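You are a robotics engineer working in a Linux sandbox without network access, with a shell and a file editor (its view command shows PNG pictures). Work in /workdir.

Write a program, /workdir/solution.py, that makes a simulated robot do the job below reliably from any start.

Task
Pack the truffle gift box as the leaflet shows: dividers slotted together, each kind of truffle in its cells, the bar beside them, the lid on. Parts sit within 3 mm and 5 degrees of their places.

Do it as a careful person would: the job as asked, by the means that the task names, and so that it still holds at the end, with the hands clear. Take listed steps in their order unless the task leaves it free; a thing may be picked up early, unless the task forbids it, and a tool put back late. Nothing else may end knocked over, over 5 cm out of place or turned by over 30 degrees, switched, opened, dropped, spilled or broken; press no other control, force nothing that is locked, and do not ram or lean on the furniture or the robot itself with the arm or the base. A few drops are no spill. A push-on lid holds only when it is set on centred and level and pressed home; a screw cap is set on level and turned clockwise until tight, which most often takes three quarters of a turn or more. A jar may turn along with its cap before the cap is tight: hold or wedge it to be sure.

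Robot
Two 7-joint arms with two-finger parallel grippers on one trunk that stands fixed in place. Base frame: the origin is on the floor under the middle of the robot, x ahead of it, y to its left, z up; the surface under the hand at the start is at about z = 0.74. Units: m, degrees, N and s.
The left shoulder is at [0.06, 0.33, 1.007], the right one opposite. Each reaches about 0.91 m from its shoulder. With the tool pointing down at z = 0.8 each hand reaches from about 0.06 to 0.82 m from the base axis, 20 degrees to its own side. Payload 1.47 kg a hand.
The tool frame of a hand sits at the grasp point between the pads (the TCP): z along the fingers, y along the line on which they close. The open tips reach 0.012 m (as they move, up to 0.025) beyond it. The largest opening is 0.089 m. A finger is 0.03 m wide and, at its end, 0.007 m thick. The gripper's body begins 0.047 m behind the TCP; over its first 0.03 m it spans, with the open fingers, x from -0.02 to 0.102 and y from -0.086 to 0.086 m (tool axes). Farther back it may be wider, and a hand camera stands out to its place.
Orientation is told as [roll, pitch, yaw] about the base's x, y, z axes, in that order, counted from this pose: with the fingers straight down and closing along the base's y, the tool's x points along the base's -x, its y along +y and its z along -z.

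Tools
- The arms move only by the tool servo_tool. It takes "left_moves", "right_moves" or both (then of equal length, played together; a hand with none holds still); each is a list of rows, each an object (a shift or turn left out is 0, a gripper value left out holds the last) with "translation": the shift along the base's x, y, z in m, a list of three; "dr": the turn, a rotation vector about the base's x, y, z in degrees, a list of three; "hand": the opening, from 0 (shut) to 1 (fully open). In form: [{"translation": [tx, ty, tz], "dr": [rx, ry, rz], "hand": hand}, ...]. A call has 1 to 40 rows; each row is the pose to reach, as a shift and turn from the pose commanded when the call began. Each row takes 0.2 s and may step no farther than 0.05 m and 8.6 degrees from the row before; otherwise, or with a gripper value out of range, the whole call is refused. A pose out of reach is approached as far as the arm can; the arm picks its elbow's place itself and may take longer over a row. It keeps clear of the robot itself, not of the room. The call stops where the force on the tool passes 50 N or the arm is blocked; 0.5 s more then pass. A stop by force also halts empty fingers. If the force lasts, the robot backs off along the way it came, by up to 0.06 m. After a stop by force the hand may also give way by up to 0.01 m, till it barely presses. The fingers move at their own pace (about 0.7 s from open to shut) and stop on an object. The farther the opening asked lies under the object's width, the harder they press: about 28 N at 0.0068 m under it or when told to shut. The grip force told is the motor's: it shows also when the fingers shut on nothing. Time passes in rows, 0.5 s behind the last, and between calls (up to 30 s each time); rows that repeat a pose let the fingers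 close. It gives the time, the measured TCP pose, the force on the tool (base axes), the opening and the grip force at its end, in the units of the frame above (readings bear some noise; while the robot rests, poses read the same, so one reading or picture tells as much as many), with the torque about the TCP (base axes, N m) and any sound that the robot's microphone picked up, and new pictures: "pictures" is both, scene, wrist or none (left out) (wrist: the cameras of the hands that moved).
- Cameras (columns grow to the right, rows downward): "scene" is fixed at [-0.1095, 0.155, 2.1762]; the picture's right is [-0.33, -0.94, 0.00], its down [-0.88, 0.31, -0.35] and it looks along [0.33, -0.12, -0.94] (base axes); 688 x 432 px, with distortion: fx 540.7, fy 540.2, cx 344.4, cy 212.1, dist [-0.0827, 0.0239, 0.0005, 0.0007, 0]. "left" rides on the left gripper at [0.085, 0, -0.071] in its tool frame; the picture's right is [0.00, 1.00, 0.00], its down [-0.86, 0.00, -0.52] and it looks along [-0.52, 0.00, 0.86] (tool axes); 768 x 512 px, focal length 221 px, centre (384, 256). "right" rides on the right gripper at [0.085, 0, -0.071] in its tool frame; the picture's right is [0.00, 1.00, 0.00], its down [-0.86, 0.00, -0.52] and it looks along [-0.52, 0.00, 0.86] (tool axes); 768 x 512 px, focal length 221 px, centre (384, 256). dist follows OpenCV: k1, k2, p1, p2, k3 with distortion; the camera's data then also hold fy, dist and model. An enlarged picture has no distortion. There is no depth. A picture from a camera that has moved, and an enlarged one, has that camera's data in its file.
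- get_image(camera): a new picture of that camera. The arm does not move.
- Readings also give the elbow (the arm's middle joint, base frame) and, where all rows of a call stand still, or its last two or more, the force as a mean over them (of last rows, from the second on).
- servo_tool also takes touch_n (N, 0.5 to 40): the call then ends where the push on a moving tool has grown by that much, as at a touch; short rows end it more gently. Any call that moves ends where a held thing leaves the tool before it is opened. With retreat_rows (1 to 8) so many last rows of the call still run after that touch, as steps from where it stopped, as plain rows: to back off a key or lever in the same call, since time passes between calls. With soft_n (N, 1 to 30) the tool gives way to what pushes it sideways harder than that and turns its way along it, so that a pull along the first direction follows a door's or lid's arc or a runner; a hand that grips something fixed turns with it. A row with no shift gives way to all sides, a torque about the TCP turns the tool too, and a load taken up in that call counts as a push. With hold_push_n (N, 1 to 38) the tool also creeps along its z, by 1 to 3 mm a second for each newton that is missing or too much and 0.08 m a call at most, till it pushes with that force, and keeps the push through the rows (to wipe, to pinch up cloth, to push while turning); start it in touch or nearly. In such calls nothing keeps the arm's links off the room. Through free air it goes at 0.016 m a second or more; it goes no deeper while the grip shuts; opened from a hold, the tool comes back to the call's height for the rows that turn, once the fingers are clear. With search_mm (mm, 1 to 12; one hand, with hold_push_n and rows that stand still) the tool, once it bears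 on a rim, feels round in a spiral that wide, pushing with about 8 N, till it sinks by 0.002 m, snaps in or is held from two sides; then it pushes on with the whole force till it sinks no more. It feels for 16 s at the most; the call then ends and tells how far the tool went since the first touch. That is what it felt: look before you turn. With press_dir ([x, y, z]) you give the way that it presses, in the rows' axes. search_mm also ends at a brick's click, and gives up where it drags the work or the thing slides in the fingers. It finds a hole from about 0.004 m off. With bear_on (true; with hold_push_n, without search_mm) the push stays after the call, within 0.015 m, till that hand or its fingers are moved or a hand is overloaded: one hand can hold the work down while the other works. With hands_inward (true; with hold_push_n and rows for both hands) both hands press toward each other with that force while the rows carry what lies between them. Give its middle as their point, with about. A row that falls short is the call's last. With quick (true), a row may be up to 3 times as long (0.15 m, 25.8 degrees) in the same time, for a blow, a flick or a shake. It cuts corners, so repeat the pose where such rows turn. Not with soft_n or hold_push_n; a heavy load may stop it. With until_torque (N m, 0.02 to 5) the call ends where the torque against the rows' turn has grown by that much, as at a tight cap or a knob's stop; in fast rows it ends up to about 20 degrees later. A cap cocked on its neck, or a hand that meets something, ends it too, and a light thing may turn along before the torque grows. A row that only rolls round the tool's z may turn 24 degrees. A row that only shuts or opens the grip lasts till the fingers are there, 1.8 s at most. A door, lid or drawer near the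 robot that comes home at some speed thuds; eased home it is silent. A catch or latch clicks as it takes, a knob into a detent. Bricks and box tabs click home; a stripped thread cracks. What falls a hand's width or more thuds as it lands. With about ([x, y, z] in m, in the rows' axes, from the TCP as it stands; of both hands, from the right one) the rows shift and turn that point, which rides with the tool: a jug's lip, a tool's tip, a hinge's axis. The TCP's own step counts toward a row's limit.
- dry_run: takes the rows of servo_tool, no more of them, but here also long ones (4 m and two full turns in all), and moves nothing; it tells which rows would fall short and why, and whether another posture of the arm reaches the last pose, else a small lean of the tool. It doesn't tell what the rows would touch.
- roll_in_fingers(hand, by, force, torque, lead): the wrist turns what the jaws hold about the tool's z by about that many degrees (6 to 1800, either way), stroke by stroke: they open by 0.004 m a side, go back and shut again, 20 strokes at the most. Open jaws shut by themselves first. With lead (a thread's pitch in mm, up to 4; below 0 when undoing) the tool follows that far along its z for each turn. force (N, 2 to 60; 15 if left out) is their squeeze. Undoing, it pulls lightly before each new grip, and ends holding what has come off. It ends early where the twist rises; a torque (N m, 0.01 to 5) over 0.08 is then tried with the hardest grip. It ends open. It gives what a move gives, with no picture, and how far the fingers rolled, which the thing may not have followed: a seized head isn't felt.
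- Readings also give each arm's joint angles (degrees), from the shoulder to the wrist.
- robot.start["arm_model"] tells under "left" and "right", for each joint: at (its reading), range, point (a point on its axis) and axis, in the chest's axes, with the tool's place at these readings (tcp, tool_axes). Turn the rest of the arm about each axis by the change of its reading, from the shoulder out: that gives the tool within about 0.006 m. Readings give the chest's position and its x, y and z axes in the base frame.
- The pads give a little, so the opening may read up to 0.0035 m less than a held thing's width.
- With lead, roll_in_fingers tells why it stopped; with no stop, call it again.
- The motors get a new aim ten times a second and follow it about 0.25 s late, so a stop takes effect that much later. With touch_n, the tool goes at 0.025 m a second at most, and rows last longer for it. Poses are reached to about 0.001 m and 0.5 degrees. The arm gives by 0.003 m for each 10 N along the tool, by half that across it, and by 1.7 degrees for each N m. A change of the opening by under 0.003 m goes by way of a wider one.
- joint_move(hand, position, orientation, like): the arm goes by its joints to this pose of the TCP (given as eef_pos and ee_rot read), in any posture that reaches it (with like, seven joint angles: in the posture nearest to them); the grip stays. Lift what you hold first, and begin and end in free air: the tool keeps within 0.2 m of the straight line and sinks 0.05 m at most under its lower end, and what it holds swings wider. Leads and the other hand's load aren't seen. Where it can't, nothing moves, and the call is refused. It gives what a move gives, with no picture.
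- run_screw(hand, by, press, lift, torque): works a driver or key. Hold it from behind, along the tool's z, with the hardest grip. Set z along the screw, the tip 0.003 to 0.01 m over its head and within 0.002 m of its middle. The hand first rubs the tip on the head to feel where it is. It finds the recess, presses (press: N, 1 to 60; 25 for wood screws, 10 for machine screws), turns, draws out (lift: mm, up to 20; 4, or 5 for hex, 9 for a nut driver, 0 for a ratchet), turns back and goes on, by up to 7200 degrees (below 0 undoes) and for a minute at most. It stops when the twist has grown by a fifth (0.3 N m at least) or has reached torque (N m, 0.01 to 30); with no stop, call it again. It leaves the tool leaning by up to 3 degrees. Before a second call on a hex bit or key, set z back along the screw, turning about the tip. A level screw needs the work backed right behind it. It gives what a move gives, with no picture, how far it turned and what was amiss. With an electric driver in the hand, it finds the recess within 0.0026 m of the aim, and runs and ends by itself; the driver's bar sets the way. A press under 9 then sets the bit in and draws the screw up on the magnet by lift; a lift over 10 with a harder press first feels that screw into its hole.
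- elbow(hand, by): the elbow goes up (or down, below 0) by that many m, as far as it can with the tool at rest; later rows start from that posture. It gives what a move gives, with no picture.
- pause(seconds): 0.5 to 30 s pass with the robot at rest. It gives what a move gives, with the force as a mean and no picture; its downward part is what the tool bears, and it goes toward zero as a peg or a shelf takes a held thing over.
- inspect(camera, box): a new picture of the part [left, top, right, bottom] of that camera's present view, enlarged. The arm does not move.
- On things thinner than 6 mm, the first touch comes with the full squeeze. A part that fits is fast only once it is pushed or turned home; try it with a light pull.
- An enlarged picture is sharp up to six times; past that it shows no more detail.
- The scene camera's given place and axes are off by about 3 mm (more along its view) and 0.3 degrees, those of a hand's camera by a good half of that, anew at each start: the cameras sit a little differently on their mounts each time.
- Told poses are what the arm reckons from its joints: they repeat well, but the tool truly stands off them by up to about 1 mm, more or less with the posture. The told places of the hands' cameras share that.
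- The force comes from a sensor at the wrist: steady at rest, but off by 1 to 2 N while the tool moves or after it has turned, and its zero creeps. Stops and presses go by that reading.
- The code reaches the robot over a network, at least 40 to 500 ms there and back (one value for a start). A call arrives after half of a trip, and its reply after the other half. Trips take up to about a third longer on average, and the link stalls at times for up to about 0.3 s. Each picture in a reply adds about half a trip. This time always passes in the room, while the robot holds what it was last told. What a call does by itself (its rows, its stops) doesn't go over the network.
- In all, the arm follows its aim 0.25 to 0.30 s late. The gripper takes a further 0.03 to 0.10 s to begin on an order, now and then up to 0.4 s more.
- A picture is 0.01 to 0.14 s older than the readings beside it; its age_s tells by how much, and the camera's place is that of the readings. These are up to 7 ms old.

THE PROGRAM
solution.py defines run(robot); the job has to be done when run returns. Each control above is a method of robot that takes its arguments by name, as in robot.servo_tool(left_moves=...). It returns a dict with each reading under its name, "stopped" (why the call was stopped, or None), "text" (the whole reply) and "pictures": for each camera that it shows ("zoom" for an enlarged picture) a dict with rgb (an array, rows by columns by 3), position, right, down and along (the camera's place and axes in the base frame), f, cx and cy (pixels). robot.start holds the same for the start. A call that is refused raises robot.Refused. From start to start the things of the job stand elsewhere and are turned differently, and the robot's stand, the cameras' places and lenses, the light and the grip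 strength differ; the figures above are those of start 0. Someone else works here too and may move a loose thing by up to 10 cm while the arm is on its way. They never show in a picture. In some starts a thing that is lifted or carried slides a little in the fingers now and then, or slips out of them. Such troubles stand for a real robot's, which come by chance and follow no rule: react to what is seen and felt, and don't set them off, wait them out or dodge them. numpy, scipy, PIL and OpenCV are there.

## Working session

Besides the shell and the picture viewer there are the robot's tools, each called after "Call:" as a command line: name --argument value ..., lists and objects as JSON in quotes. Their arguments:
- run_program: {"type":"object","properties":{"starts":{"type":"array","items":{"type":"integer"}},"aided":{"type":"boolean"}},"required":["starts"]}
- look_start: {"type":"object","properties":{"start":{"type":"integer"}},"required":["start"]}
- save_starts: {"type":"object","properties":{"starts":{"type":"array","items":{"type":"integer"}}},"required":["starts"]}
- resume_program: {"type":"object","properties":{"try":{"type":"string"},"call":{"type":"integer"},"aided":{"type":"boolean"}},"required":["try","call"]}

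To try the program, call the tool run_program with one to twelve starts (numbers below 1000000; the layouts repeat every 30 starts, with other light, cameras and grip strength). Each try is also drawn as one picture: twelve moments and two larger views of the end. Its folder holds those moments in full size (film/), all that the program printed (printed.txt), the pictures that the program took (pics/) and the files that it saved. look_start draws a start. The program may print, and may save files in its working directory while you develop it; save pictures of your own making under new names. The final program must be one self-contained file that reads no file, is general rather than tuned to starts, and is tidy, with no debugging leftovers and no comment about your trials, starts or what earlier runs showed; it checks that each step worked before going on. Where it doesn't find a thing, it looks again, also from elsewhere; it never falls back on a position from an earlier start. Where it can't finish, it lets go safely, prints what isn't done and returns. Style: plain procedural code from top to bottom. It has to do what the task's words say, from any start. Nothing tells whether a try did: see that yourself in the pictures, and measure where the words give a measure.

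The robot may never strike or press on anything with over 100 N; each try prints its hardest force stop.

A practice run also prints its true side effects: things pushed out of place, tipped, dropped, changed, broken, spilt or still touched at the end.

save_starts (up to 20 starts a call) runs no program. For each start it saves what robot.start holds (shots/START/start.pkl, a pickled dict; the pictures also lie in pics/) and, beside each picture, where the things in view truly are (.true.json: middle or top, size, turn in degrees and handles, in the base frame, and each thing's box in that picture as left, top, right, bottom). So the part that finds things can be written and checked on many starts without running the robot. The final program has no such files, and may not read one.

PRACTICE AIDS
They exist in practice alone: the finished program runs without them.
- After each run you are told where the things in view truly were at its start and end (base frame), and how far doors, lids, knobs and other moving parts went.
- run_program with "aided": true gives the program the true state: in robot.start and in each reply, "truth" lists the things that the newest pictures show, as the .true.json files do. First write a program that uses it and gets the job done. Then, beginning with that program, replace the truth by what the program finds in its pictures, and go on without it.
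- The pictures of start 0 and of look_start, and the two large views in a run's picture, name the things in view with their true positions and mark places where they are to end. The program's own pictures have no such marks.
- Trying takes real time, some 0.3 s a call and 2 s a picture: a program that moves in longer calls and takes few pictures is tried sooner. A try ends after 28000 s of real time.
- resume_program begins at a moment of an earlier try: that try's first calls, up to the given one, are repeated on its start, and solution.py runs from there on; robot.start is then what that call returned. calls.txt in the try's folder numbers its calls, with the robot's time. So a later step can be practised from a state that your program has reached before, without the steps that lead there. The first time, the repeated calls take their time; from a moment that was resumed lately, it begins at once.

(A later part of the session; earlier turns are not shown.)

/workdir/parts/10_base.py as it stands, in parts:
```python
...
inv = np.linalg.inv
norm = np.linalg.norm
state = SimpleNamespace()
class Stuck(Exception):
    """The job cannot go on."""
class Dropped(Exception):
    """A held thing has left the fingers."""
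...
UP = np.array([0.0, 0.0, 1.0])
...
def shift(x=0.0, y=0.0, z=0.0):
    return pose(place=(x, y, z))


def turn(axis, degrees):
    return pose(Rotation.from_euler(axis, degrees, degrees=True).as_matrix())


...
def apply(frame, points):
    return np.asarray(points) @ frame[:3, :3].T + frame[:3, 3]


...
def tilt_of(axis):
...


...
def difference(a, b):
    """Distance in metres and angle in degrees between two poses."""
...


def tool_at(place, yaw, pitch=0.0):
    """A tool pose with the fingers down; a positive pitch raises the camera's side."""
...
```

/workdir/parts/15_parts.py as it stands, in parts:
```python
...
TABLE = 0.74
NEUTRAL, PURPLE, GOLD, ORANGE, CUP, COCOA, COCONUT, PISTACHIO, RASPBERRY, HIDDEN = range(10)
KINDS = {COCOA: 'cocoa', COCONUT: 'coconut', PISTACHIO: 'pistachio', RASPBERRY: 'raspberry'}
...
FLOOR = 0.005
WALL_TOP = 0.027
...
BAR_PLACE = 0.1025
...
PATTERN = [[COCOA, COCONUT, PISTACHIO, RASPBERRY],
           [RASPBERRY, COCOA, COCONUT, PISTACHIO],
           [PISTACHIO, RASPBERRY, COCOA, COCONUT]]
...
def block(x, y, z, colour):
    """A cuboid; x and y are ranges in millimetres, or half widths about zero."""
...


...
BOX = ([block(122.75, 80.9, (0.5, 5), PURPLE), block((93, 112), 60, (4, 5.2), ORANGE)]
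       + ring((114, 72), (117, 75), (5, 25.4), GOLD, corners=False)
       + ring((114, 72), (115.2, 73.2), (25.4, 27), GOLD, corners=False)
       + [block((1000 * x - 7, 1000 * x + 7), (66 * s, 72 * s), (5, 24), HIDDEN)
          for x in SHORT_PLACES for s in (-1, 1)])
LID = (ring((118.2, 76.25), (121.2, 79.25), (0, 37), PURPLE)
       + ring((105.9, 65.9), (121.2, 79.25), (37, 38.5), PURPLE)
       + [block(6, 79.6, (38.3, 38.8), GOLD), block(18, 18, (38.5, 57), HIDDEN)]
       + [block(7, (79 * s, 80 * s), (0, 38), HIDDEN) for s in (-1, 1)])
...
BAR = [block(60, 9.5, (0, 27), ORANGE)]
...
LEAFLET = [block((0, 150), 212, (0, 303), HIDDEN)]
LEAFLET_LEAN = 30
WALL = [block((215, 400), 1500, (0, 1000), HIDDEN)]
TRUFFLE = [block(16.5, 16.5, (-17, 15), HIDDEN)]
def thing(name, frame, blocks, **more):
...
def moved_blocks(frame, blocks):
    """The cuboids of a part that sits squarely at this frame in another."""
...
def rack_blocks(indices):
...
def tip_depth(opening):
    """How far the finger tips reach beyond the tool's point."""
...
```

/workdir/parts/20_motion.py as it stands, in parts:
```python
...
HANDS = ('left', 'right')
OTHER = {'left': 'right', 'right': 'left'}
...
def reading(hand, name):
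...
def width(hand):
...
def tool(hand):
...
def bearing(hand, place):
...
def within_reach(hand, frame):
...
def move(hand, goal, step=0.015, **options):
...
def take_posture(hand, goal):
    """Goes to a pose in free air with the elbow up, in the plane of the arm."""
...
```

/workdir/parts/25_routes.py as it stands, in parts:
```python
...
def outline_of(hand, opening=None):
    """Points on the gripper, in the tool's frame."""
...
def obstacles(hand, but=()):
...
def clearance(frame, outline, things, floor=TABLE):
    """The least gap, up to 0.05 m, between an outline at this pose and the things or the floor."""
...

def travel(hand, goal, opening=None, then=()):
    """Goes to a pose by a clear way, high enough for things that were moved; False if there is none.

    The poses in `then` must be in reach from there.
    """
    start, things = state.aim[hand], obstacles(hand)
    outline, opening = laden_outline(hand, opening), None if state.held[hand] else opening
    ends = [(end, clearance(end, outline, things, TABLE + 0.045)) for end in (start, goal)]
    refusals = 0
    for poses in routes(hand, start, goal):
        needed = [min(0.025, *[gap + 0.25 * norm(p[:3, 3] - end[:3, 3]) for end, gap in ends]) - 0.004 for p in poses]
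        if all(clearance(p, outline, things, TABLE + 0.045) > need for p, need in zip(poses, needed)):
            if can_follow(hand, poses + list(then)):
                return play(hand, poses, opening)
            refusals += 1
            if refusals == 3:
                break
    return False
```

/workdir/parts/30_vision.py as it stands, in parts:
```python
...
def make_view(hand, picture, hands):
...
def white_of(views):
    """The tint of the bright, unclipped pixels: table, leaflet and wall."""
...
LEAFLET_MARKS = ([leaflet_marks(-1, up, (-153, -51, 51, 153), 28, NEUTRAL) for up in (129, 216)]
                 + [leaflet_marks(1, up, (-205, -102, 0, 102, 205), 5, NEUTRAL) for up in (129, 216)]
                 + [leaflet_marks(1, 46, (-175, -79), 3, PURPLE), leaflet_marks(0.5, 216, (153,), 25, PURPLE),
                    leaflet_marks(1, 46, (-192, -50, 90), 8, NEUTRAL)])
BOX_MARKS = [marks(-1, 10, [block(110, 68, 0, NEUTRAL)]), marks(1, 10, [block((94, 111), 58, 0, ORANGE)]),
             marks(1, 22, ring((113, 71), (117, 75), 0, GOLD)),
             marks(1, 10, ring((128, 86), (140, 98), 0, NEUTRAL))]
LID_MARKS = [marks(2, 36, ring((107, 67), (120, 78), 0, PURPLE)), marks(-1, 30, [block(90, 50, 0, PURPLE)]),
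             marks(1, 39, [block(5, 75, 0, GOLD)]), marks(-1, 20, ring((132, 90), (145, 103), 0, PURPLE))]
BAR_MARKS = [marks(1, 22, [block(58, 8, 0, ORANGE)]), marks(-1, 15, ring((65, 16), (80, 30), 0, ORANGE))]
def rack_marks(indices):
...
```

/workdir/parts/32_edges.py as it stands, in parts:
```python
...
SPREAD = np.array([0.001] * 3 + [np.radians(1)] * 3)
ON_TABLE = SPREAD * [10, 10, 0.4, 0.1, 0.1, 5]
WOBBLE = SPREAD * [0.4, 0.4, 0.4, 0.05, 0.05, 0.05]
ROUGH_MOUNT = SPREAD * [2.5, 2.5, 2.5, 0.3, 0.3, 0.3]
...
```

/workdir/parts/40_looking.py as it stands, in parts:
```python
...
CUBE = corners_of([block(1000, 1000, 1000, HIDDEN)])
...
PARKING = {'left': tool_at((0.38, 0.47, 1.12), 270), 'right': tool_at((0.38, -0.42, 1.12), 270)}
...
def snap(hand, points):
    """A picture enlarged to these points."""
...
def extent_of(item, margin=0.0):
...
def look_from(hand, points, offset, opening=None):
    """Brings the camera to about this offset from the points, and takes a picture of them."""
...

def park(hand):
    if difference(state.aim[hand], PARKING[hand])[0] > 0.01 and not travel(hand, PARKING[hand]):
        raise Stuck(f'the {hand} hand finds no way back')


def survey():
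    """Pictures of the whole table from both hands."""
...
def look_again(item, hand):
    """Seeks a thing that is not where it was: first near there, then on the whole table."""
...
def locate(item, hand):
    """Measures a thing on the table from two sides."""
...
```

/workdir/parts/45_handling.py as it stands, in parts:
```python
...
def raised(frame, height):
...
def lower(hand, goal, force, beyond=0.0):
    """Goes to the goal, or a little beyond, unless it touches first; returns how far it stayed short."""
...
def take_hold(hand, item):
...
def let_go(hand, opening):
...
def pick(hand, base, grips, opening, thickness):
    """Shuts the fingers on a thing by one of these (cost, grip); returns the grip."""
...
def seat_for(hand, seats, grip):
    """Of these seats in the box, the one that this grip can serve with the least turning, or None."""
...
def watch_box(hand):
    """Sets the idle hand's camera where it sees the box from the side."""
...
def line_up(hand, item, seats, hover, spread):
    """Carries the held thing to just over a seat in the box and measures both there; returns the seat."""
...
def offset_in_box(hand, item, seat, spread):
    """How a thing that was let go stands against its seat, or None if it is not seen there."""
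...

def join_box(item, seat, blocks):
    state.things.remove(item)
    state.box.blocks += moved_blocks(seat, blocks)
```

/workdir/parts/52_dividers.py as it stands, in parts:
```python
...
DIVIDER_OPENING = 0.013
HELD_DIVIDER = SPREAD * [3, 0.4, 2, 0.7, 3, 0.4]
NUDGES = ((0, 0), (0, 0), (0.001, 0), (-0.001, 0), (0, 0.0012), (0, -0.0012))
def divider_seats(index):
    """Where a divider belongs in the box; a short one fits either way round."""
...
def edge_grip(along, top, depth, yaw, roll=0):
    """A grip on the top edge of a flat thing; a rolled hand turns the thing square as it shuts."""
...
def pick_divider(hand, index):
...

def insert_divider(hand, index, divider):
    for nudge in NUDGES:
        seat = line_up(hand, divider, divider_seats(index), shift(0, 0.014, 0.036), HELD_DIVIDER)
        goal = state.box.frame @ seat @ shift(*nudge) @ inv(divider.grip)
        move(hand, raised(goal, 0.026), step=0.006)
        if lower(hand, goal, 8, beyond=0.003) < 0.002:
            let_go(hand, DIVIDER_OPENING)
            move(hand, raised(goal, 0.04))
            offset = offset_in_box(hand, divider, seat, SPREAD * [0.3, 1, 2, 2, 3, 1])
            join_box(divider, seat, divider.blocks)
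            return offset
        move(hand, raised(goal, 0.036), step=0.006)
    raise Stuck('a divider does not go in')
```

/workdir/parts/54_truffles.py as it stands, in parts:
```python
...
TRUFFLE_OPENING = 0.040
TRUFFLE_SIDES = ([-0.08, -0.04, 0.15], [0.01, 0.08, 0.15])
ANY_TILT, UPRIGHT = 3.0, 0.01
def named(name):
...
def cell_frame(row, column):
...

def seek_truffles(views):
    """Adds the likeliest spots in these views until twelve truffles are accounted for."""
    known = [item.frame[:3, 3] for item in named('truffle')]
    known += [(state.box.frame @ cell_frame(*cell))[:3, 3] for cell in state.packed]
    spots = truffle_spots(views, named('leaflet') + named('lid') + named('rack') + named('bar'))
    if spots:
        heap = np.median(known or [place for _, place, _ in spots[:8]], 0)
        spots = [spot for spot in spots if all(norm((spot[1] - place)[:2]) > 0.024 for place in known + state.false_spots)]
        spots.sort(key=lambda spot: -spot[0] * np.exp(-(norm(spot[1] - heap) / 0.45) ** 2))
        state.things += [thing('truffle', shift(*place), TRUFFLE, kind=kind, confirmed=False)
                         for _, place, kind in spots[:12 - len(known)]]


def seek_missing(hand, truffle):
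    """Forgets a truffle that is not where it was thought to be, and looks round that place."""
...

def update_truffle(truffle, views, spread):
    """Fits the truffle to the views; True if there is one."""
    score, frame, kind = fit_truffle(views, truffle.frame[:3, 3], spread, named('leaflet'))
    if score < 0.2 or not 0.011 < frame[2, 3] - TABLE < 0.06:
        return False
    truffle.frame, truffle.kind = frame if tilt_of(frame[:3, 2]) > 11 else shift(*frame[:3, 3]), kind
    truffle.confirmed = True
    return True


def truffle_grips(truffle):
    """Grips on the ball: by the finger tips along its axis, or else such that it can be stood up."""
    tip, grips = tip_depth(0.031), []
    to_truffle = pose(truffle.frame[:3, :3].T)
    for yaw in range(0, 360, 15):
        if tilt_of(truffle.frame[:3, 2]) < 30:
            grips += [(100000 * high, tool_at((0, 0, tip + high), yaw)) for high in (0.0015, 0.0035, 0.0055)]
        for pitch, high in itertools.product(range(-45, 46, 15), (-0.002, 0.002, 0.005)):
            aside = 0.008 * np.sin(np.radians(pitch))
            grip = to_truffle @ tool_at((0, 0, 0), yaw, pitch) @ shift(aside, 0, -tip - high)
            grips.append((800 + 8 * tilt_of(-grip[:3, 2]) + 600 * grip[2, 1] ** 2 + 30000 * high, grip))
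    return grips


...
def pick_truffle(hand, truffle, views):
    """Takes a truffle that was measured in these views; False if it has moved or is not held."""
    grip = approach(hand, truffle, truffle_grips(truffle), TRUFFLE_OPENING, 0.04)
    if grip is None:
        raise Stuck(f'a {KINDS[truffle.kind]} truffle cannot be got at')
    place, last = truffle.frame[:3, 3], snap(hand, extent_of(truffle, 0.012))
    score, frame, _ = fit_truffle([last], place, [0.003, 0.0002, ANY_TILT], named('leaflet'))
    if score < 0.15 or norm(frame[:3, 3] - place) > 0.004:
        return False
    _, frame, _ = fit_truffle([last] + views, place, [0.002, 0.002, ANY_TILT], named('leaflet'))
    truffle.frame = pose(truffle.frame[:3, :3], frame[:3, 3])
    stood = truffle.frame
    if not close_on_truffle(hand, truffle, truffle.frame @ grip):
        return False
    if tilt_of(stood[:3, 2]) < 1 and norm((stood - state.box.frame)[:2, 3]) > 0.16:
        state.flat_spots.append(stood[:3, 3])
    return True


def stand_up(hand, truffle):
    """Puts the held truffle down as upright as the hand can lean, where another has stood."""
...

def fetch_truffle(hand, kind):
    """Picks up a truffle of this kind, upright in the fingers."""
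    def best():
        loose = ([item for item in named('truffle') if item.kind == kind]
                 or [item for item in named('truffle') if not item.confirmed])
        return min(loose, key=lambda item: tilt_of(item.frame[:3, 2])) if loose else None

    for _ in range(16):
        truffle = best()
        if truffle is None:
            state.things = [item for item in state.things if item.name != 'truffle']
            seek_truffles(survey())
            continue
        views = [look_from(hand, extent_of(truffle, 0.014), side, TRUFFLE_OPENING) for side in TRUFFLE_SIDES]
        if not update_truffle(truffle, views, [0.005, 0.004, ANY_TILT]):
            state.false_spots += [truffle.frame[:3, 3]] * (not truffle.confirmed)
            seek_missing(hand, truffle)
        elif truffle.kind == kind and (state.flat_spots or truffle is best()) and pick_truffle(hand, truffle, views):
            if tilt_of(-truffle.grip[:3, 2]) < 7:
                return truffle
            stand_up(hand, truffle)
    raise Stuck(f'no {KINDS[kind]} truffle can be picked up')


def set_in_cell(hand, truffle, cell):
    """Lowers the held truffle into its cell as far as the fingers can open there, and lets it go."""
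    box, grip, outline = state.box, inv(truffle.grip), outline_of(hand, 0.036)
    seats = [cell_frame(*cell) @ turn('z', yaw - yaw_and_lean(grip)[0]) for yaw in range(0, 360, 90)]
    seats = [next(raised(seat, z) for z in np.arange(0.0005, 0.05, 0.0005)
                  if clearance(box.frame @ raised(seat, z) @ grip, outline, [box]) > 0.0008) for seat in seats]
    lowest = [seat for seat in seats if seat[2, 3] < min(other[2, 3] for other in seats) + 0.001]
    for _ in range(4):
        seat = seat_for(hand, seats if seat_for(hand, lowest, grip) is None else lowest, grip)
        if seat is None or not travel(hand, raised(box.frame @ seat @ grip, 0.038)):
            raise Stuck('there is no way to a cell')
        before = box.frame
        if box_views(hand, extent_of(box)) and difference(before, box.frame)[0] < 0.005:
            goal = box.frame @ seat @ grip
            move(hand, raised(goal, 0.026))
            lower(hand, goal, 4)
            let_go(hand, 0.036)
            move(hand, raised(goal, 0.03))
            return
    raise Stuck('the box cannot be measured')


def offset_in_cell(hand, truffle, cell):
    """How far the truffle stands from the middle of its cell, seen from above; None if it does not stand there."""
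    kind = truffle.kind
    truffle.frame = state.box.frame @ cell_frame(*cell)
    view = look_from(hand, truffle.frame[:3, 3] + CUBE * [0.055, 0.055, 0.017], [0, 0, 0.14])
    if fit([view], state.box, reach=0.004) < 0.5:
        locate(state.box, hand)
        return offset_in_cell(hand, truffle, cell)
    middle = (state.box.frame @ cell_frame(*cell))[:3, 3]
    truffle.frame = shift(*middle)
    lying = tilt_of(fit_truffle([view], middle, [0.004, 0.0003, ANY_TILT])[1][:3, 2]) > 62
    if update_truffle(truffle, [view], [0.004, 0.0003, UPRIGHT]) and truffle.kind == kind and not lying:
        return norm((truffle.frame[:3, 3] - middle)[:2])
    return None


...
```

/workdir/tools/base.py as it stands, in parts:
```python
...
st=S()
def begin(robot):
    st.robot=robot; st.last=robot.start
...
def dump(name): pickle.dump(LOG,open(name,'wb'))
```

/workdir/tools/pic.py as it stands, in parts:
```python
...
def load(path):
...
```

```bash
cd /workdir && python3 - <<'E'
import re
s=open('parts/32_edges.py').read()
s=s.replace("ON_TABLE = SPREAD * [10, 10, 0.4, 0.1, 0.1, 5]","ON_TABLE = SPREAD * [10, 10, 1, 0.25, 0.25, 5]")
open('parts/32_edges.py','w').write(s)

s=open('parts/25_routes.py').read()
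s=s.replace('''def travel(hand, goal, opening=None, then=()):
    """Goes to a pose by a clear way, high enough for things that were moved; False if there is none.

    The poses in `then` must be in reach from there.
    """
''','''def follow_route(hand, goal, opening=None, then=()):
    """Goes to a pose by a clear way, high enough for things that were moved; False if there is none.

    The poses in `then` must be in reach from there.
    """
''')
s+='''

def travel(hand, goal, opening=None, then=()):
    """Follows a route, after untwisting the upper arm at the parking place if it has wound up."""
    if abs(reading(hand, 'joint angles')[2]) > 75 and follow_route(hand, PARKING[hand]):
        take_posture(hand, PARKING[hand])
    return follow_route(hand, goal, opening, then)
'''
open('parts/25_routes.py','w').write(s)

s=open('parts/54_truffles.py').read()
a=s.index("def update_truffle"); b=s.index("def truffle_grips")
s=s[:a]+'''def update_truffle(truffle, views, spread):
    """Fits the truffle to the views; True if there is one."""
    score, frame, kind = fit_truffle(views, truffle.frame[:3, 3], spread, named('leaflet'))
    if score < 0.2 or not 0.011 < frame[2, 3] - TABLE < 0.075:
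        return False
    leaning = tilt_of(frame[:3, 2]) > (55 if over_box(frame[:3, 3]) else 15)
    truffle.frame, truffle.kind, truffle.confirmed = frame if leaning else shift(*frame[:3, 3]), kind, True
    return True


'''+s[b:]
s=s.replace("""    if tilt_of(stood[:3, 2]) < 1 and norm((stood - state.box.frame)[:2, 3]) > 0.16:
""","""    if tilt_of(stood[:3, 2]) < 1 and not over_box(stood[:3, 3]):
""")
a=s.index("def fetch_truffle"); b=s.index("def set_in_cell")
s=s[:a]+'''def next_truffle(kind):
    """The loose truffle to deal with: one astray in the box, the most upright of this kind, or a doubtful one."""
    loose = ([item for item in named('truffle') if over_box(item.frame[:3, 3])]
             or [item for item in named('truffle') if item.kind == kind]
             or [item for item in named('truffle') if not item.confirmed])
    return min(loose, key=lambda item: tilt_of(item.frame[:3, 2])) if loose else None


def fetch_truffle(hand, kind):
    """Picks up a truffle of this kind, upright in the fingers."""
    for _ in range(20):
        truffle = next_truffle(kind)
        if truffle is None:
            state.things = [item for item in state.things if item.name != 'truffle']
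            seek_truffles(survey())
            continue
        views = [look_from(hand, extent_of(truffle, 0.014), side, TRUFFLE_OPENING) for side in TRUFFLE_SIDES]
        if not update_truffle(truffle, views, [0.005, 0.004, ANY_TILT]):
            state.false_spots += [truffle.frame[:3, 3]] * (not truffle.confirmed)
            seek_missing(hand, truffle)
            continue
        wanted = truffle.kind == kind and (state.flat_spots or truffle is next_truffle(kind))
        if (wanted or over_box(truffle.frame[:3, 3])) and pick_truffle(hand, truffle, views):
            if wanted and tilt_of(-truffle.grip[:3, 2]) < 7:
                return truffle
            stand_up(hand, truffle)
    raise Stuck(f'no {KINDS[kind]} truffle can be picked up')


'''+s[b:]
a=s.index("def offset_in_cell")
s=s[:a]+'''def look_into(hand, cell):
    """Looks into a cell from above; returns the truffle in it and how far it is off the middle, or None twice."""
    for _ in range(3):
        before = state.box.frame
        view = look_from(hand, (before @ cell_frame(*cell))[:3, 3] + CUBE * [0.055, 0.055, 0.017], [0, 0, 0.14])
        if fit([view], state.box, reach=0.004) > 0.5:
            break
        state.box.frame = before
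        locate(state.box, hand)
    else:
        raise Stuck('the box cannot be measured')
    middle = (state.box.frame @ cell_frame(*cell))[:3, 3]
    due = [item for item in named('truffle') if norm((item.frame[:3, 3] - middle)[:2]) < 0.024]
    found = thing('truffle', shift(*middle), TRUFFLE)
    if update_truffle(found, [view], [0.004, 0.0003, ANY_TILT]) and norm(found.frame[:3, 3] - middle) < 0.024:
        state.things = [item for item in state.things if item not in due] + [found]
        if tilt_of(found.frame[:3, 2]) < 1:
            update_truffle(found, [view], [0.002, 0.0003, UPRIGHT])
        return found, norm((found.frame[:3, 3] - middle)[:2])
    for item in due:
        seek_missing(hand, item)
    return None, None


def fill_cell(hand, cell):
    """Sees to it that the right truffle stands in the middle of this cell; True if it did so already."""
    kind, limit = PATTERN[cell[0]][cell[1]], 0.0018
    blocks = moved_blocks(cell_frame(*cell), [block(13, 13, (-17, 14), HIDDEN)])
    if cell in state.packed:
        state.packed.remove(cell)
        state.box.blocks.remove(blocks[0])
        state.things.append(thing('truffle', state.box.frame @ cell_frame(*cell), TRUFFLE, kind=kind, confirmed=True))
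        limit = 0.0024
    for attempt in range(8):
        truffle, offset = look_into(hand, cell)
        if truffle and truffle.kind == kind and tilt_of(truffle.frame[:3, 2]) < 1 and offset < limit:
            state.things.remove(truffle)
            state.box.blocks += blocks
            state.packed.append(cell)
            return attempt == 0
        limit = min(0.0025, limit + 0.0003 * (truffle is not None))
        try:
            set_in_cell(hand, fetch_truffle(hand, kind), cell)
        except Dropped as dropped:
            seek_missing(hand, dropped.args[0])
    raise Stuck(f'a cell cannot be filled with its {KINDS[kind]} truffle')


def pack_truffles(hand):
    """Fills the cells kind by kind, and goes over them until all are found right."""
    cells = [(row, PATTERN[row].index(kind)) for kind in KINDS for row in range(3)]
    park(OTHER[hand])
    for _ in range(4):
        if all([fill_cell(hand, cell) for cell in cells]):
            return
    raise Stuck('the truffles do not stay in their cells')
'''
s=s.replace('''def seek_truffles(views):''','''def over_box(place):
    return (abs(apply(inv(state.box.frame), place)[:2]) < [0.123, 0.081]).all()


def seek_truffles(views):''')
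open('parts/54_truffles.py','w').write(s)

s=open('parts/40_looking.py').read()
s=s.replace('''def park(hand):
''','''def park(hand):
    state.watching = None if state.watching == hand else state.watching
''')
open('parts/40_looking.py','w').write(s)
E
cat > parts/50_job.py <<'E'


# ---------------------------------------------------------------- getting ready

def begin(robot):
    state.robot, state.reply, state.things = robot, robot.start, []
    state.aim = {hand: tool(hand) for hand in HANDS}
    state.held, state.watching = dict.fromkeys(HANDS), None
    state.packed, state.flat_spots, state.false_spots = [], [], []
    state.mount = {hand: np.eye(4) for hand in HANDS}
    state.lens = {hand: make_view(hand, robot.start['pictures'][hand], []) for hand in HANDS}
    for hand in HANDS:
        state.lens[hand].camera = inv(tool(hand)) @ state.lens[hand].camera


def find_things():
    for hand in HANDS:
        move(hand, shift(z=1.15 - state.aim[hand][2, 3]) @ state.aim[hand], step=0.04, opening=0.01)
    for hand in HANDS:
        take_posture(hand, PARKING[hand])
    views = survey()
    state.white = {hand: white_of([view for view in views if view.hand == hand]) for hand in HANDS}
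    _, foot = search(views, LEAFLET_MARKS, [0])
    state.things = [thing('leaflet', foot @ turn('y', LEAFLET_LEAN), LEAFLET), thing('wall', foot, WALL)]
    for name, blocks, pattern in (('box', BOX, BOX_MARKS), ('rack', rack_blocks(range(6)), rack_marks(range(6))),
                                  ('lid', LID, LID_MARKS), ('bar', BAR, BAR_MARKS)):
        score, frame = search(views, pattern, range(0, 360, 4), state.things)
        item = thing(name, frame, blocks, marks=pattern)
        state.things.append(item)
        setattr(state, name, item)
    seek_truffles(views)


def calibrate(hand):
    """Finds how the camera sits on this hand, from pictures of the box with the hand turned all ways."""
    park(OTHER[hand])
    for _ in range(3):
        before, views = state.box.frame, []
        state.mount[hand] = np.eye(4)
        for wrist, aside, height in CALIBRATION_POSES:
            middle = before[:3, 3]
            frame = tool_at(middle + height * UP, bearing(hand, middle) + wrist) @ shift(-0.06, aside, 0.071)
            frame[0, 3] = min(frame[0, 3], state.things[0].frame[0, 3] - 0.06)
            if within_reach(hand, frame) and clearance(frame, outline_of(hand), obstacles(hand)) > 0.02:
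                views += [snap(hand, extent_of(state.box, 0.01))] if travel(hand, frame) else []
        if len(views) >= 3 and fit(views, state.box, mount_spread=ROUGH_MOUNT) > 0.7:
            return
        state.box.frame, state.mount[hand] = before, np.eye(4)
        look_again(state.box, hand)
    raise Stuck(f'the {hand} camera cannot be calibrated on the box')
E
sed -i 's/^def begin(robot):/CALIBRATION_POSES = ((300, 0.05, 0.27), (210, -0.05, 0.3), (120, 0.06, 0.24), (40, -0.04, 0.3), (90, -0.08, 0.2))\n\n\ndef begin(robot):/' parts/50_job.py
python3 - <<'E'
s=open('/workdir/parts/52_dividers.py').read()
a=s.index("def insert_divider")
s=s[:a]+'''def insert_divider(hand, index, divider):
    for nudge in NUDGES:
        seat = line_up(hand, divider, divider_seats(index), shift(0, 0.014, 0.036), HELD_DIVIDER)
        goal = state.box.frame @ seat @ shift(*nudge) @ inv(divider.grip)
        move(hand, raised(goal, 0.026), step=0.006)
        if lower(hand, goal, 8, beyond=0.003) < 0.002:
            let_go(hand, DIVIDER_OPENING)
            move(hand, raised(goal, 0.04))
            offset = offset_in_box(hand, divider, seat, SPREAD * [0.3, 1, 2, 2, 3, 1])
            if not is_home(offset):
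                raise Stuck('a divider is not home')
            join_box(divider, seat, divider.blocks)
            return
        move(hand, raised(goal, 0.036), step=0.006)
    raise Stuck('a divider does not go in')


def fit_dividers(hand, indices):
    if state.watching is None:
        park(OTHER[hand])
        locate(state.rack, hand)
        watch_box(OTHER[hand])
    for index in indices:
        insert_divider(hand, index, pick_divider(hand, index))
'''
open('/workdir/parts/52_dividers.py','w').write(s)
s=open('/workdir/parts/45_handling.py').read()
s=s.replace('''def join_box(''','''def is_home(offset):
    return offset is not None and norm(offset[:3, 3]) < 0.0025 and difference(offset, np.eye(4))[1] < 4


def join_box(''')
open('/workdir/parts/45_handling.py','w').write(s)
E
cat > parts/56_bar_lid.py <<'E'


# ---------------------------------------------------------------- bar and lid

BAR_OPENING = 0.032
BAR_SEATS = [shift(BAR_PLACE, 0, FLOOR) @ turn('z', yaw) for yaw in (90, -90)]
LID_OPENING = 0.05
LID_SEATS = [shift(z=FLOOR) @ turn('z', yaw) for yaw in (0, 180)]


def pack_bar(hand):
    bar = state.bar
    locate(bar, hand)
    squares = [(along, yaw) for along in (0, 0.015, -0.015, 0.03, -0.03, 0.042, -0.042) for yaw in (0, 180)
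               if seat_for(hand, BAR_SEATS, edge_grip(along, 0.027, 0.007, yaw)) is not None]
    grips = [(60 * abs(roll) + 15000 * abs(along), edge_grip(along, 0.027, 0.007, yaw, roll))
             for along, yaw in squares for roll in range(-16, 17, 4)]
    grip = pick(hand, bar, grips, BAR_OPENING, (0.015, 0.022))
    bar.frame = tool(hand) @ inv(edge_grip(grip[0, 3], 0.027, 0.007, 90 + 90 * np.sign(grip[0, 0])))
    take_hold(hand, bar)
    move(hand, raised(state.aim[hand], 0.03), step=0.008)
    watch_box(OTHER[hand])
    seat = line_up(hand, bar, BAR_SEATS, shift(z=0.042), SPREAD * [2, 0.4, 2, 2, 3, 0.5])
    goal = state.box.frame @ seat @ inv(bar.grip)
    goal[2, 3] = max(goal[2, 3], TABLE + WALL_TOP + tip_depth(0.02) + 0.0008)
    move(hand, raised(goal, 0.03))
    lower(hand, goal, 5)
    let_go(hand, 0.026)
    move(hand, raised(goal, 0.04))
    if not is_home(offset_in_box(hand, bar, seat, SPREAD * [3, 3, 1, 2, 1, 3])):
        raise Stuck('the bar is not home')
    join_box(bar, seat, bar.blocks)


def close_lid(hand):
    lid = state.lid
    park(OTHER[hand])
    state.watching = None
    locate(lid, hand)
    grips = [tool_at((0, 0, 0.0415 + tip_depth(0.03)), yaw) for yaw in range(0, 360, 90)]
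    pick(hand, lid, [(0, grip) for grip in grips if seat_for(hand, LID_SEATS, grip) is not None], LID_OPENING, (0.01, 0.04))
    take_hold(hand, lid)
    move(hand, raised(state.aim[hand], 0.04), step=0.008)
    watch_box(OTHER[hand])
    for _ in range(4):
        seat = line_up(hand, lid, LID_SEATS, shift(z=0.04), SPREAD * [2, 2, 2, 3, 3, 3])
        goal = state.box.frame @ seat @ inv(lid.grip)
        move(hand, raised(goal, 0.034))
        if lower(hand, goal, 6) < 0.003:
            lower(hand, raised(goal, -0.008), 15)
            let_go(hand, LID_OPENING)
            move(hand, raised(goal, 0.05))
            if not is_home(offset_in_box(hand, lid, seat, SPREAD * [2, 2, 3, 2, 2, 2])):
                raise Stuck('the lid is not home')
            return
        move(hand, raised(goal, 0.04), step=0.006)
    raise Stuck('the lid does not go on')
E
cat > parts/60_run.py <<'E'


# ---------------------------------------------------------------- the job

def get_ready():
    find_things()
    for hand in HANDS[::-1]:
        calibrate(hand)


def withdraw():
    for hand in HANDS:
        if state.held[hand]:
            lower(hand, shift(z=-0.2) @ state.aim[hand], 3)
            let_go(hand, width(hand) + 0.01)
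            move(hand, raised(state.aim[hand], 0.04))
        travel(hand, PARKING[hand])


def run(robot):
    begin(robot)
    steps = [('finding the parts', get_ready, ()),
             ('the short dividers', fit_dividers, ('left', range(4))),
             ('the long dividers', fit_dividers, ('left', range(4, 6))),
             ('the truffles', pack_truffles, ('right',)),
             ('the bar', pack_bar, ('right',)),
             ('the lid', close_lid, ('left',))]
    for number, (_, step, arguments) in enumerate(steps):
        try:
            step(*arguments)
        except (Stuck, Dropped, robot.Refused) as trouble:
            print(f'Stopped: {trouble}. Not done:', ', '.join(name for name, _, _ in steps[number:]))
            break
    else:
        print('The box is packed and closed.')
    withdraw()
E
cat > drv/dev.py <<'E'


import pickle, time, copy, traceback, sys
np.set_printoptions(suppress=True, linewidth=160, precision=4)
LOG = []
NOTES = open('notes.txt', 'w', buffering=1)
def note(*a):
    print('%4d %6.1f' % (state.robot.n, state.reply['time']), *a, file=NOTES)
def alarm(*a):
    note('!!', *a); print(state.robot.n, *a)
def mm(f):
    return 'None' if f is None else '(%.1f %.1f %.1f | %.1f %.1f %.1f)' % (*(f[:3, 3] * 1000), *Rotation.from_matrix(f[:3, :3]).as_rotvec(degrees=True))
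def plain(ns): return {k: copy.deepcopy(v) for k, v in vars(ns).items() if k not in ('marks', 'shares', 'rgb', 'hands')}
_take_view = take_view
def take_view(hand, window):
    v = _take_view(hand, window)
    v.index = len(LOG)
    LOG.append(dict(view=plain(v), rgb=cv2.imencode('.jpg', v.rgb.astype(np.uint8), [1, 95])[1], hands=[plain(h) for h in v.hands], things=[plain(t) for t in state.things], white=copy.deepcopy(getattr(state, 'white', None)), time=state.reply['time'], call=state.robot.n, truth=state.robot.last.get('truth')))
    return v
_fit = fit
def fit(views, item, *a, **k):
    f0 = item.frame
    q = _fit(views, item, *a, **k)
    note('  fit', item.name, [v.index for v in views], '%.2f' % q, mm(inv(f0) @ item.frame))
    for v in views:
        LOG[v.index].setdefault('fits', []).append((plain(item), v.camera.copy(), [plain(t) for t in state.things if t is not item]))
    return q
_search = search
def search(views, *a, **k):
    q, f = _search(views, *a, **k)
    note('  search', [v.index for v in views], '%.2f' % q, mm(f))
    return q, f
_fit_truffle = fit_truffle
def fit_truffle(views, guess, *a, **k):
    q, f, kind = _fit_truffle(views, guess, *a, **k)
    note('  truffle', [v.index for v in views], KINDS[kind], '%.2f' % q, np.round(f[:3, 3] * 1000, 1), np.round((f[:3, 3] - guess) * 1000, 1), 'tilt %.0f' % tilt_of(f[:3, 2]))
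    for v in views: LOG[v.index].setdefault('truffles', []).append(f)
    return q, f, kind
class Counter:
    def __init__(self, robot, n=0): self.__dict__.update(r=robot, n=n, last={})
    def __getattr__(self, name):
        a = getattr(self.r, name)
        if not callable(a) or name == 'Refused': return a
        def call(*x, **k):
            self.n += 1; out = a(*x, **k); self.last = out
            if name == 'dry_run' and 'every row is in reach' not in out['text']: note('  dry:', out['text'][:170])
            if name == 'servo_tool' and out['stopped']:
                (note if 'touch_n' in k and 'touch' in out['stopped'] else alarm)('  STOP', out['stopped'][:150])
            if name == 'servo_tool':
                for key in out:
                    if 'sound' in key and out[key]: note('  sound', out[key])
            return out
        return call
def describe(x):
    if isinstance(x, np.ndarray) and x.shape == (4, 4): return mm(x)
    if isinstance(x, SimpleNamespace): return getattr(x, 'name', 'view')
    if isinstance(x, tuple): return '(' + ','.join(describe(y) for y in x) + ')'
    if isinstance(x, float): return '%.4f' % x
    return str(x)[:20] if not isinstance(x, list) else '[%d]' % len(x)
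def traced(name, save=False, loud=False):
    if name not in globals(): return
    inner = globals()[name]
    def outer(*a, **k):
        (alarm if loud else note)('>', name, *[describe(x) for x in a], *(['j', np.round(reading(a[0], 'joint angles')).astype(int).tolist()] if save and a and a[0] in HANDS else []))
        if save: save_state()
        return inner(*a, **k)
    globals()[name] = outer
def resulted(name):
    if name not in globals(): return
    inner = globals()[name]
    def outer(*a, **k):
        out = inner(*a, **k)
        note('   ', name, '->', describe(out), *(['F', reading(a[0], 'wrist_force'), 'w', width(a[0]), reading(a[0], 'grip_force')] if name in ('lower', 'set_fingers') else []))
        return out
    globals()[name] = outer
def save_state():
    keep = {k: v for k, v in vars(state).items() if k not in ('robot', 'lens', 'reply')}
    keep['lens'] = {h: SimpleNamespace(**{**vars(v), 'rgb': np.zeros((512, 768, 0))}) for h, v in state.lens.items()}
    keep['reply'] = {k: v for k, v in state.reply.items() if k != 'pictures'}
    pickle.dump(keep, open('state_%d.pkl' % state.robot.n, 'wb'))
def resume(robot, run, call):
    import glob
    vars(state).update(pickle.load(open(glob.glob(f'/workdir/runs/{run}*/state_{call}.pkl')[0], 'rb')))
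    state.robot = Counter(robot, call)
for _n in ('pick_divider', 'fill_cell', 'pack_bar', 'close_lid', 'calibrate', 'withdraw', 'pack_truffles'): traced(_n, save=True)
for _n in ('stand_up', 'seek_missing', 'look_again'): traced(_n, loud=True)
for _n in ('take_posture', 'locate', 'set_in_cell', 'insert_divider', 'survey'): traced(_n)
for _n in ('lower', 'set_fingers', 'offset_in_box', 'look_into', 'approach'): resulted(_n)
_init = Dropped.__init__
def _dropped(self, item): alarm('DROPPED', item.name, mm(item.frame)); _init(self, item)
Dropped.__init__ = _dropped
Dropped.__str__ = lambda self: 'dropped'
def guarded(job):
    try:
        job()
    except Exception:
        traceback.print_exc(file=NOTES); print(traceback.format_exc()[-400:])
    finally:
        pickle.dump(LOG, open('log.pkl', 'wb'))
_run = run
def run(robot):
    guarded(lambda: _run(Counter(robot)))
E
./build.sh dev
```

```text
1524 solution.py
```

Call:
run_program --starts '[0,1,2,3,4]' --aided true

```text
start 0: the program ran to its end; ended at 1292 s after 846 calls; force stops 0; side effects: none; picture: runs/019_start0/film.png
truly, at the start (base frame, m): gift box middle [0.428, 0.042, 0.753], turned -92.0 degrees; short card divider middle [0.529, 0.298, 0.755], turned -71.0 degrees; short card divider middle [0.56, 0.308, 0.755], turned -71.0 degrees; short card divider middle [0.591, 0.319, 0.755], turned -71.0 degrees; short card divider middle [0.623, 0.329, 0.755], turned -71.0 degrees; long card divider middle [0.654, 0.339, 0.755], turned -71.0 degrees; long card divider middle [0.685, 0.349, 0.755], turned -71.0 degrees; cocoa truffle middle [0.303, -0.117, 0.756], turned 0.0 degrees; cocoa truffle middle [0.407, -0.174, 0.762], turned 47.0 degrees; cocoa truffle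 middle [0.475, -0.153, 0.762], turned 3.0 degrees; coconut truffle middle [0.276, -0.238, 0.756], turned -112.0 degrees; coconut truffle middle [0.397, -0.263, 0.762], turned 150.0 degrees; coconut truffle middle [0.47, -0.237, 0.762], turned 22.0 degrees; pistachio truffle middle [0.295, -0.357, 0.76], turned 22.0 degrees; pistachio truffle middle [0.405, -0.317, 0.762], turned -90.0 degrees; pistachio truffle middle [0.469, -0.317, 0.762], turned -90.0 degrees
truly, at the end (base frame, m): gift box middle [0.431, 0.036, 0.753], turned -91.0 degrees; short card divider middle [0.433, 0.102, 0.755], turned 179.0 degrees; short card divider middle [0.432, 0.053, 0.755], turned 179.0 degrees; short card divider middle [0.431, 0.004, 0.755], turned 179.0 degrees; short card divider middle [0.429, -0.045, 0.755], turned 179.0 degrees; long card divider middle [0.456, 0.047, 0.755], turned -91.0 degrees; long card divider middle [0.407, 0.049, 0.755], turned -91.0 degrees; cocoa truffle middle [0.431, 0.077, 0.761], turned 28.0 degrees; cocoa truffle middle [0.382, 0.029, 0.761], turned 46.0 degrees; cocoa truffle middle [0.481, 0.125, 0.761], turned 55.0 degrees; coconut truffle middle [0.38, -0.019, 0.761], turned -9.0 degrees; coconut truffle middle [0.48, 0.075, 0.761], turned 164.0 degrees; coconut truffle middle [0.43, 0.028, 0.761], turned 36.0 degrees; pistachio truffle middle [0.384, 0.127, 0.761], turned 33.0 degrees; pistachio truffle middle [0.478, 0.027, 0.761], turned -77.0 degrees; pistachio truffle middle [0.429, -0.021, 0.761], turned -77.0 degrees
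75   STOP stopped in row 9 (left hand): the force on the tool changed by as much as was asked; the commanded pose now lies on the row's line, as far along as th
93   STOP stopped in row 9 (left hand): the force on the tool changed by as much as was asked; the commanded pose now lies on the row's line, as far along as th
110   STOP stopped in row 4 (left hand): the force on the tool changed by as much as was asked; the commanded pose now lies on the row's line, as far along as th
134   STOP stopped in row 4 (left hand): the force on the tool changed by as much as was asked; the commanded pose now lies on the row's line, as far along as th
158   STOP stopped in row 9 (left hand): the force on the tool changed by as much as was asked; the commanded pose now lies on the row's line, as far along as th
175   STOP stopped in row 9 (left hand): the force on the tool changed by as much as was asked; the commanded pose now lies on the row's line, as far along as th
205 > seek_missing right truffle
517   STOP stopped in row 8 (right hand): the force on the tool changed by as much as was asked; the commanded pose now lies on the row's line, as far along as t
541   STOP stopped in row 8 (right hand): the force on the tool changed by as much as was asked; the commanded pose now lies on the row's line, as far along as t
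640 > stand_up right truffle
644   STOP stopped in row 5 (right hand): the force on the tool changed by as much as was asked; the commanded pose now lies on the row's line, as far along as t
838   STOP stopped in row 4 (left hand): the force on the tool changed by as much as was asked; the commanded pose now lies on the row's line, as far along as th
The box is packed and closed.

start 1: the program ran to its end; ended at 231 s after 142 calls; force stops 0; side effects: none; picture: runs/019_start1/film.png
truly, at the start (base frame, m): gift box middle [0.511, 0.088, 0.753], turned -104.0 degrees; short card divider middle [0.621, 0.432, 0.755], turned -98.0 degrees; short card divider middle [0.653, 0.427, 0.755], turned -98.0 degrees; short card divider middle [0.686, 0.422, 0.755], turned -98.0 degrees; short card divider middle [0.719, 0.418, 0.755], turned -98.0 degrees; long card divider middle [0.751, 0.412, 0.755], turned -98.0 degrees; long card divider middle [0.784, 0.408, 0.755], turned -98.0 degrees; cocoa truffle middle [0.439, -0.106, 0.762], turned 143.0 degrees; cocoa truffle middle [0.505, -0.108, 0.762], turned 171.0 degrees; cocoa truffle middle [0.597, -0.111, 0.762], turned -72.0 degrees; coconut truffle middle [0.457, -0.212, 0.762], turned 78.0 degrees; coconut truffle middle [0.51, -0.2, 0.762], turned -89.0 degrees; coconut truffle middle [0.604, -0.217, 0.762], turned -8.0 degrees; pistachio truffle middle [0.437, -0.296, 0.762], turned 30.0 degrees; pistachio truffle middle [0.498, -0.267, 0.762], turned -148.0 degrees; pistachio truffle middle [0.61, -0.277, 0.762], turned -38.0 degrees
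truly, at the end (base frame, m): gift box middle [0.512, 0.086, 0.753], turned -104.0 degrees; short card divider middle [0.528, 0.15, 0.755], turned -14.0 degrees; short card divider middle [0.516, 0.103, 0.755], turned 166.0 degrees; short card divider middle [0.505, 0.055, 0.755], turned 166.0 degrees; short card divider middle [0.492, 0.008, 0.755], turned 166.0 degrees; long card divider middle [0.751, 0.413, 0.755], turned -98.0 degrees; long card divider middle [0.784, 0.408, 0.755], turned -98.0 degrees; cocoa truffle middle [0.439, -0.106, 0.762], turned 143.0 degrees; cocoa truffle middle [0.505, -0.108, 0.762], turned 171.0 degrees; cocoa truffle middle [0.597, -0.111, 0.762], turned -72.0 degrees; coconut truffle middle [0.457, -0.212, 0.762], turned 78.0 degrees; coconut truffle middle [0.51, -0.2, 0.762], turned -89.0 degrees; coconut truffle middle [0.604, -0.217, 0.762], turned -8.0 degrees; pistachio truffle middle [0.437, -0.296, 0.762], turned 30.0 degrees; pistachio truffle middle [0.498, -0.267, 0.762], turned -148.0 degrees; pistachio truffle middle [0.61, -0.277, 0.762], turned -38.0 degrees
123   STOP stopped in row 5 (left hand): the force on the tool changed by as much as was asked; the commanded pose now lies on the row's line, as far along as th
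134   STOP stopped in row 9 (left hand): the force on the tool changed by as much as was asked; the commanded pose now lies on the row's line, as far along as th
Stopped: the left hand cannot get at the rack. Not done: the long dividers, the truffles, the bar, the lid

start 2: the program ran to its end; ended at 236 s after 152 calls; force stops 0; side effects: none; picture: runs/019_start2/film.png
truly, at the start (base frame, m): gift box middle [0.489, 0.024, 0.753], turned -84.0 degrees; short card divider middle [0.606, 0.364, 0.755], turned -86.0 degrees; short card divider middle [0.639, 0.366, 0.755], turned -86.0 degrees; short card divider middle [0.672, 0.369, 0.755], turned -86.0 degrees; short card divider middle [0.705, 0.371, 0.755], turned -86.0 degrees; long card divider middle [0.738, 0.373, 0.755], turned -86.0 degrees; long card divider middle [0.771, 0.375, 0.755], turned -86.0 degrees; cocoa truffle middle [0.376, -0.222, 0.756], turned 86.0 degrees; cocoa truffle middle [0.505, -0.189, 0.762], turned -90.0 degrees; cocoa truffle middle [0.561, -0.129, 0.756], turned -23.0 degrees; coconut truffle middle [0.441, -0.253, 0.762], turned -90.0 degrees; coconut truffle middle [0.505, -0.253, 0.762], turned -90.0 degrees; coconut truffle middle [0.569, -0.253, 0.762], turned -90.0 degrees; pistachio truffle middle [0.41, -0.329, 0.762], turned -27.0 degrees; pistachio truffle middle [0.505, -0.317, 0.762], turned -90.0 degrees; pistachio truffle middle [0.661, -0.283, 0.756], turned -59.0 degrees
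truly, at the end (base frame, m): gift box middle [0.495, 0.025, 0.753], turned -84.0 degrees; short card divider middle [0.489, 0.09, 0.755], turned -174.0 degrees; short card divider middle [0.494, 0.042, 0.755], turned -174.0 degrees; short card divider middle [0.673, 0.369, 0.755], turned -86.0 degrees; short card divider middle [0.706, 0.371, 0.755], turned -86.0 degrees; long card divider middle [0.738, 0.373, 0.755], turned -86.0 degrees; long card divider middle [0.771, 0.376, 0.755], turned -86.0 degrees; cocoa truffle middle [0.376, -0.222, 0.756], turned 86.0 degrees; cocoa truffle middle [0.505, -0.189, 0.762], turned -90.0 degrees; cocoa truffle middle [0.561, -0.129, 0.756], turned -23.0 degrees; coconut truffle middle [0.441, -0.253, 0.762], turned -90.0 degrees; coconut truffle middle [0.505, -0.253, 0.762], turned -90.0 degrees; coconut truffle middle [0.569, -0.253, 0.762], turned -90.0 degrees; pistachio truffle middle [0.41, -0.329, 0.762], turned -27.0 degrees; pistachio truffle middle [0.505, -0.317, 0.762], turned -90.0 degrees; pistachio truffle middle [0.661, -0.283, 0.756], turned -59.0 degrees
75   STOP stopped in row 9 (left hand): the force on the tool changed by as much as was asked; the commanded pose now lies on the row's line, as far along as th
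100   STOP stopped in row 7 (left hand): the force on the tool changed by as much as was asked; the commanded pose now lies on the row's line, as far along as th
107   STOP stopped in row 5 (left hand): the force on the tool changed by as much as was asked; the commanded pose now lies on the row's line, as far along as th
118   STOP stopped in row 6 (left hand): the force on the tool changed by as much as was asked; the commanded pose now lies on the row's line, as far along as th
125   STOP stopped in row 5 (left hand): the force on the tool changed by as much as was asked; the commanded pose now lies on the row's line, as far along as th
136   STOP stopped in row 3 (left hand): the force on the tool changed by as much as was asked; the commanded pose now lies on the row's line, as far along as th
143   STOP stopped in row 6 (left hand): the force on the tool changed by as much as was asked; the commanded pose now lies on the row's line, as far along as th
Stopped: a divider does not go in. Not done: the short dividers, the long dividers, the truffles, the bar, the lid
145   STOP stopped in row 7 (left hand): the force on the tool changed by as much as was asked; the commanded pose now lies on the row's line, as far along as th

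start 3: the program ran to its end; ended at 111 s after 73 calls; force stops 0; side effects: none; picture: runs/019_start3/film.png
truly, at the start (base frame, m): gift box middle [0.401, 0.095, 0.753], turned 3.0 degrees; short card divider middle [0.502, 0.406, 0.755], turned -89.0 degrees; short card divider middle [0.535, 0.406, 0.755], turned -89.0 degrees; short card divider middle [0.568, 0.407, 0.755], turned -89.0 degrees; short card divider middle [0.601, 0.408, 0.755], turned -89.0 degrees; long card divider middle [0.634, 0.408, 0.755], turned -89.0 degrees; long card divider middle [0.667, 0.409, 0.755], turned -89.0 degrees; cocoa truffle middle [0.34, -0.029, 0.756], turned -166.0 degrees; cocoa truffle middle [0.412, -0.104, 0.762], turned -175.0 degrees; cocoa truffle middle [0.469, -0.139, 0.762], turned -90.0 degrees; coconut truffle middle [0.348, -0.159, 0.762], turned -176.0 degrees; coconut truffle middle [0.405, -0.203, 0.762], turned -90.0 degrees; coconut truffle middle [0.469, -0.203, 0.762], turned -90.0 degrees; pistachio truffle middle [0.283, -0.312, 0.756], turned -50.0 degrees; pistachio truffle middle [0.364, -0.259, 0.762], turned 47.0 degrees; pistachio truffle middle [0.485, -0.272, 0.762], turned 100.0 degrees
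truly, at the end (base frame, m): gift box middle [0.401, 0.095, 0.753], turned 3.0 degrees; short card divider middle [0.501, 0.406, 0.755], turned -89.0 degrees; short card divider middle [0.535, 0.406, 0.755], turned -89.0 degrees; short card divider middle [0.568, 0.407, 0.755], turned -89.0 degrees; short card divider middle [0.601, 0.408, 0.755], turned -89.0 degrees; long card divider middle [0.634, 0.408, 0.755], turned -89.0 degrees; long card divider middle [0.667, 0.409, 0.755], turned -89.0 degrees; cocoa truffle middle [0.34, -0.029, 0.756], turned -166.0 degrees; cocoa truffle middle [0.412, -0.104, 0.762], turned -175.0 degrees; cocoa truffle middle [0.469, -0.139, 0.762], turned -90.0 degrees; coconut truffle middle [0.348, -0.159, 0.762], turned -176.0 degrees; coconut truffle middle [0.405, -0.203, 0.762], turned -90.0 degrees; coconut truffle middle [0.469, -0.203, 0.762], turned -90.0 degrees; pistachio truffle middle [0.283, -0.312, 0.756], turned -50.0 degrees; pistachio truffle middle [0.364, -0.259, 0.762], turned 47.0 degrees; pistachio truffle middle [0.485, -0.272, 0.762], turned 100.0 degrees
69   STOP stopped in row 7 (left hand): the held thing left the tool; the commanded pose is now the measured one
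69 DROPPED divider (500.8 407.2 771.7 | 0.1 0.2 -88.5)
Stopped: dropped. Not done: the short dividers, the long dividers, the truffles, the bar, the lid

start 4: the program ran to its end; ended at 207 s after 119 calls; force stops 0; side effects: none; picture: runs/019_start4/film.png
truly, at the start (base frame, m): gift box middle [0.431, 0.003, 0.753], turned -86.0 degrees; short card divider middle [0.544, 0.358, 0.755], turned -81.0 degrees; short card divider middle [0.577, 0.363, 0.755], turned -81.0 degrees; short card divider middle [0.61, 0.368, 0.755], turned -81.0 degrees; short card divider middle [0.642, 0.373, 0.755], turned -81.0 degrees; long card divider middle [0.675, 0.377, 0.755], turned -81.0 degrees; long card divider middle [0.708, 0.382, 0.755], turned -81.0 degrees; cocoa truffle middle [0.336, -0.194, 0.762], turned -125.0 degrees; cocoa truffle middle [0.434, -0.168, 0.762], turned 90.0 degrees; cocoa truffle middle [0.484, -0.183, 0.762], turned -92.0 degrees; coconut truffle middle [0.282, -0.278, 0.756], turned 129.0 degrees; coconut truffle middle [0.418, -0.245, 0.762], turned -92.0 degrees; coconut truffle middle [0.48, -0.235, 0.762], turned 36.0 degrees; pistachio truffle middle [0.295, -0.341, 0.756], turned -80.0 degrees; pistachio truffle middle [0.416, -0.309, 0.762], turned -92.0 degrees; pistachio truffle middle [0.484, -0.351, 0.762], turned -136.0 degrees
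truly, at the end (base frame, m): gift box middle [0.436, 0.006, 0.753], turned -87.0 degrees; short card divider middle [0.433, 0.073, 0.755], turned -177.0 degrees; short card divider middle [0.577, 0.363, 0.755], turned -81.0 degrees; short card divider middle [0.61, 0.368, 0.755], turned -81.0 degrees; short card divider middle [0.642, 0.373, 0.755], turned -81.0 degrees; long card divider middle [0.675, 0.377, 0.755], turned -81.0 degrees; long card divider middle [0.708, 0.382, 0.755], turned -81.0 degrees; cocoa truffle middle [0.336, -0.194, 0.762], turned -125.0 degrees; cocoa truffle middle [0.434, -0.168, 0.762], turned 90.0 degrees; cocoa truffle middle [0.484, -0.183, 0.762], turned -92.0 degrees; coconut truffle middle [0.282, -0.278, 0.756], turned 129.0 degrees; coconut truffle middle [0.418, -0.245, 0.762], turned -92.0 degrees; coconut truffle middle [0.48, -0.235, 0.762], turned 36.0 degrees; pistachio truffle middle [0.295, -0.341, 0.756], turned -80.0 degrees; pistachio truffle middle [0.416, -0.309, 0.762], turned -92.0 degrees; pistachio truffle middle [0.484, -0.351, 0.762], turned -136.0 degrees
75   STOP stopped in row 7 (left hand): the force on the tool changed by as much as was asked; the commanded pose now lies on the row's line, as far along as th
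82   STOP stopped in row 7 (left hand): the force on the tool changed by as much as was asked; the commanded pose now lies on the row's line, as far along as th
89   STOP stopped in row 5 (left hand): the force on the tool changed by as much as was asked; the commanded pose now lies on the row's line, as far along as th
96   STOP stopped in row 6 (left hand): the force on the tool changed by as much as was asked; the commanded pose now lies on the row's line, as far along as th
103   STOP stopped in row 6 (left hand): the force on the tool changed by as much as was asked; the commanded pose now lies on the row's line, as far along as th
110   STOP stopped in row 6 (left hand): the force on the tool changed by as much as was asked; the commanded pose now lies on the row's line, as far along as th
Stopped: a divider does not go in. Not done: the short dividers, the long dividers, the truffles, the bar, the lid
112   STOP stopped in row 8 (left hand): the force on the tool changed by as much as was asked; the commanded pose now lies on the row's line, as far along as th
```

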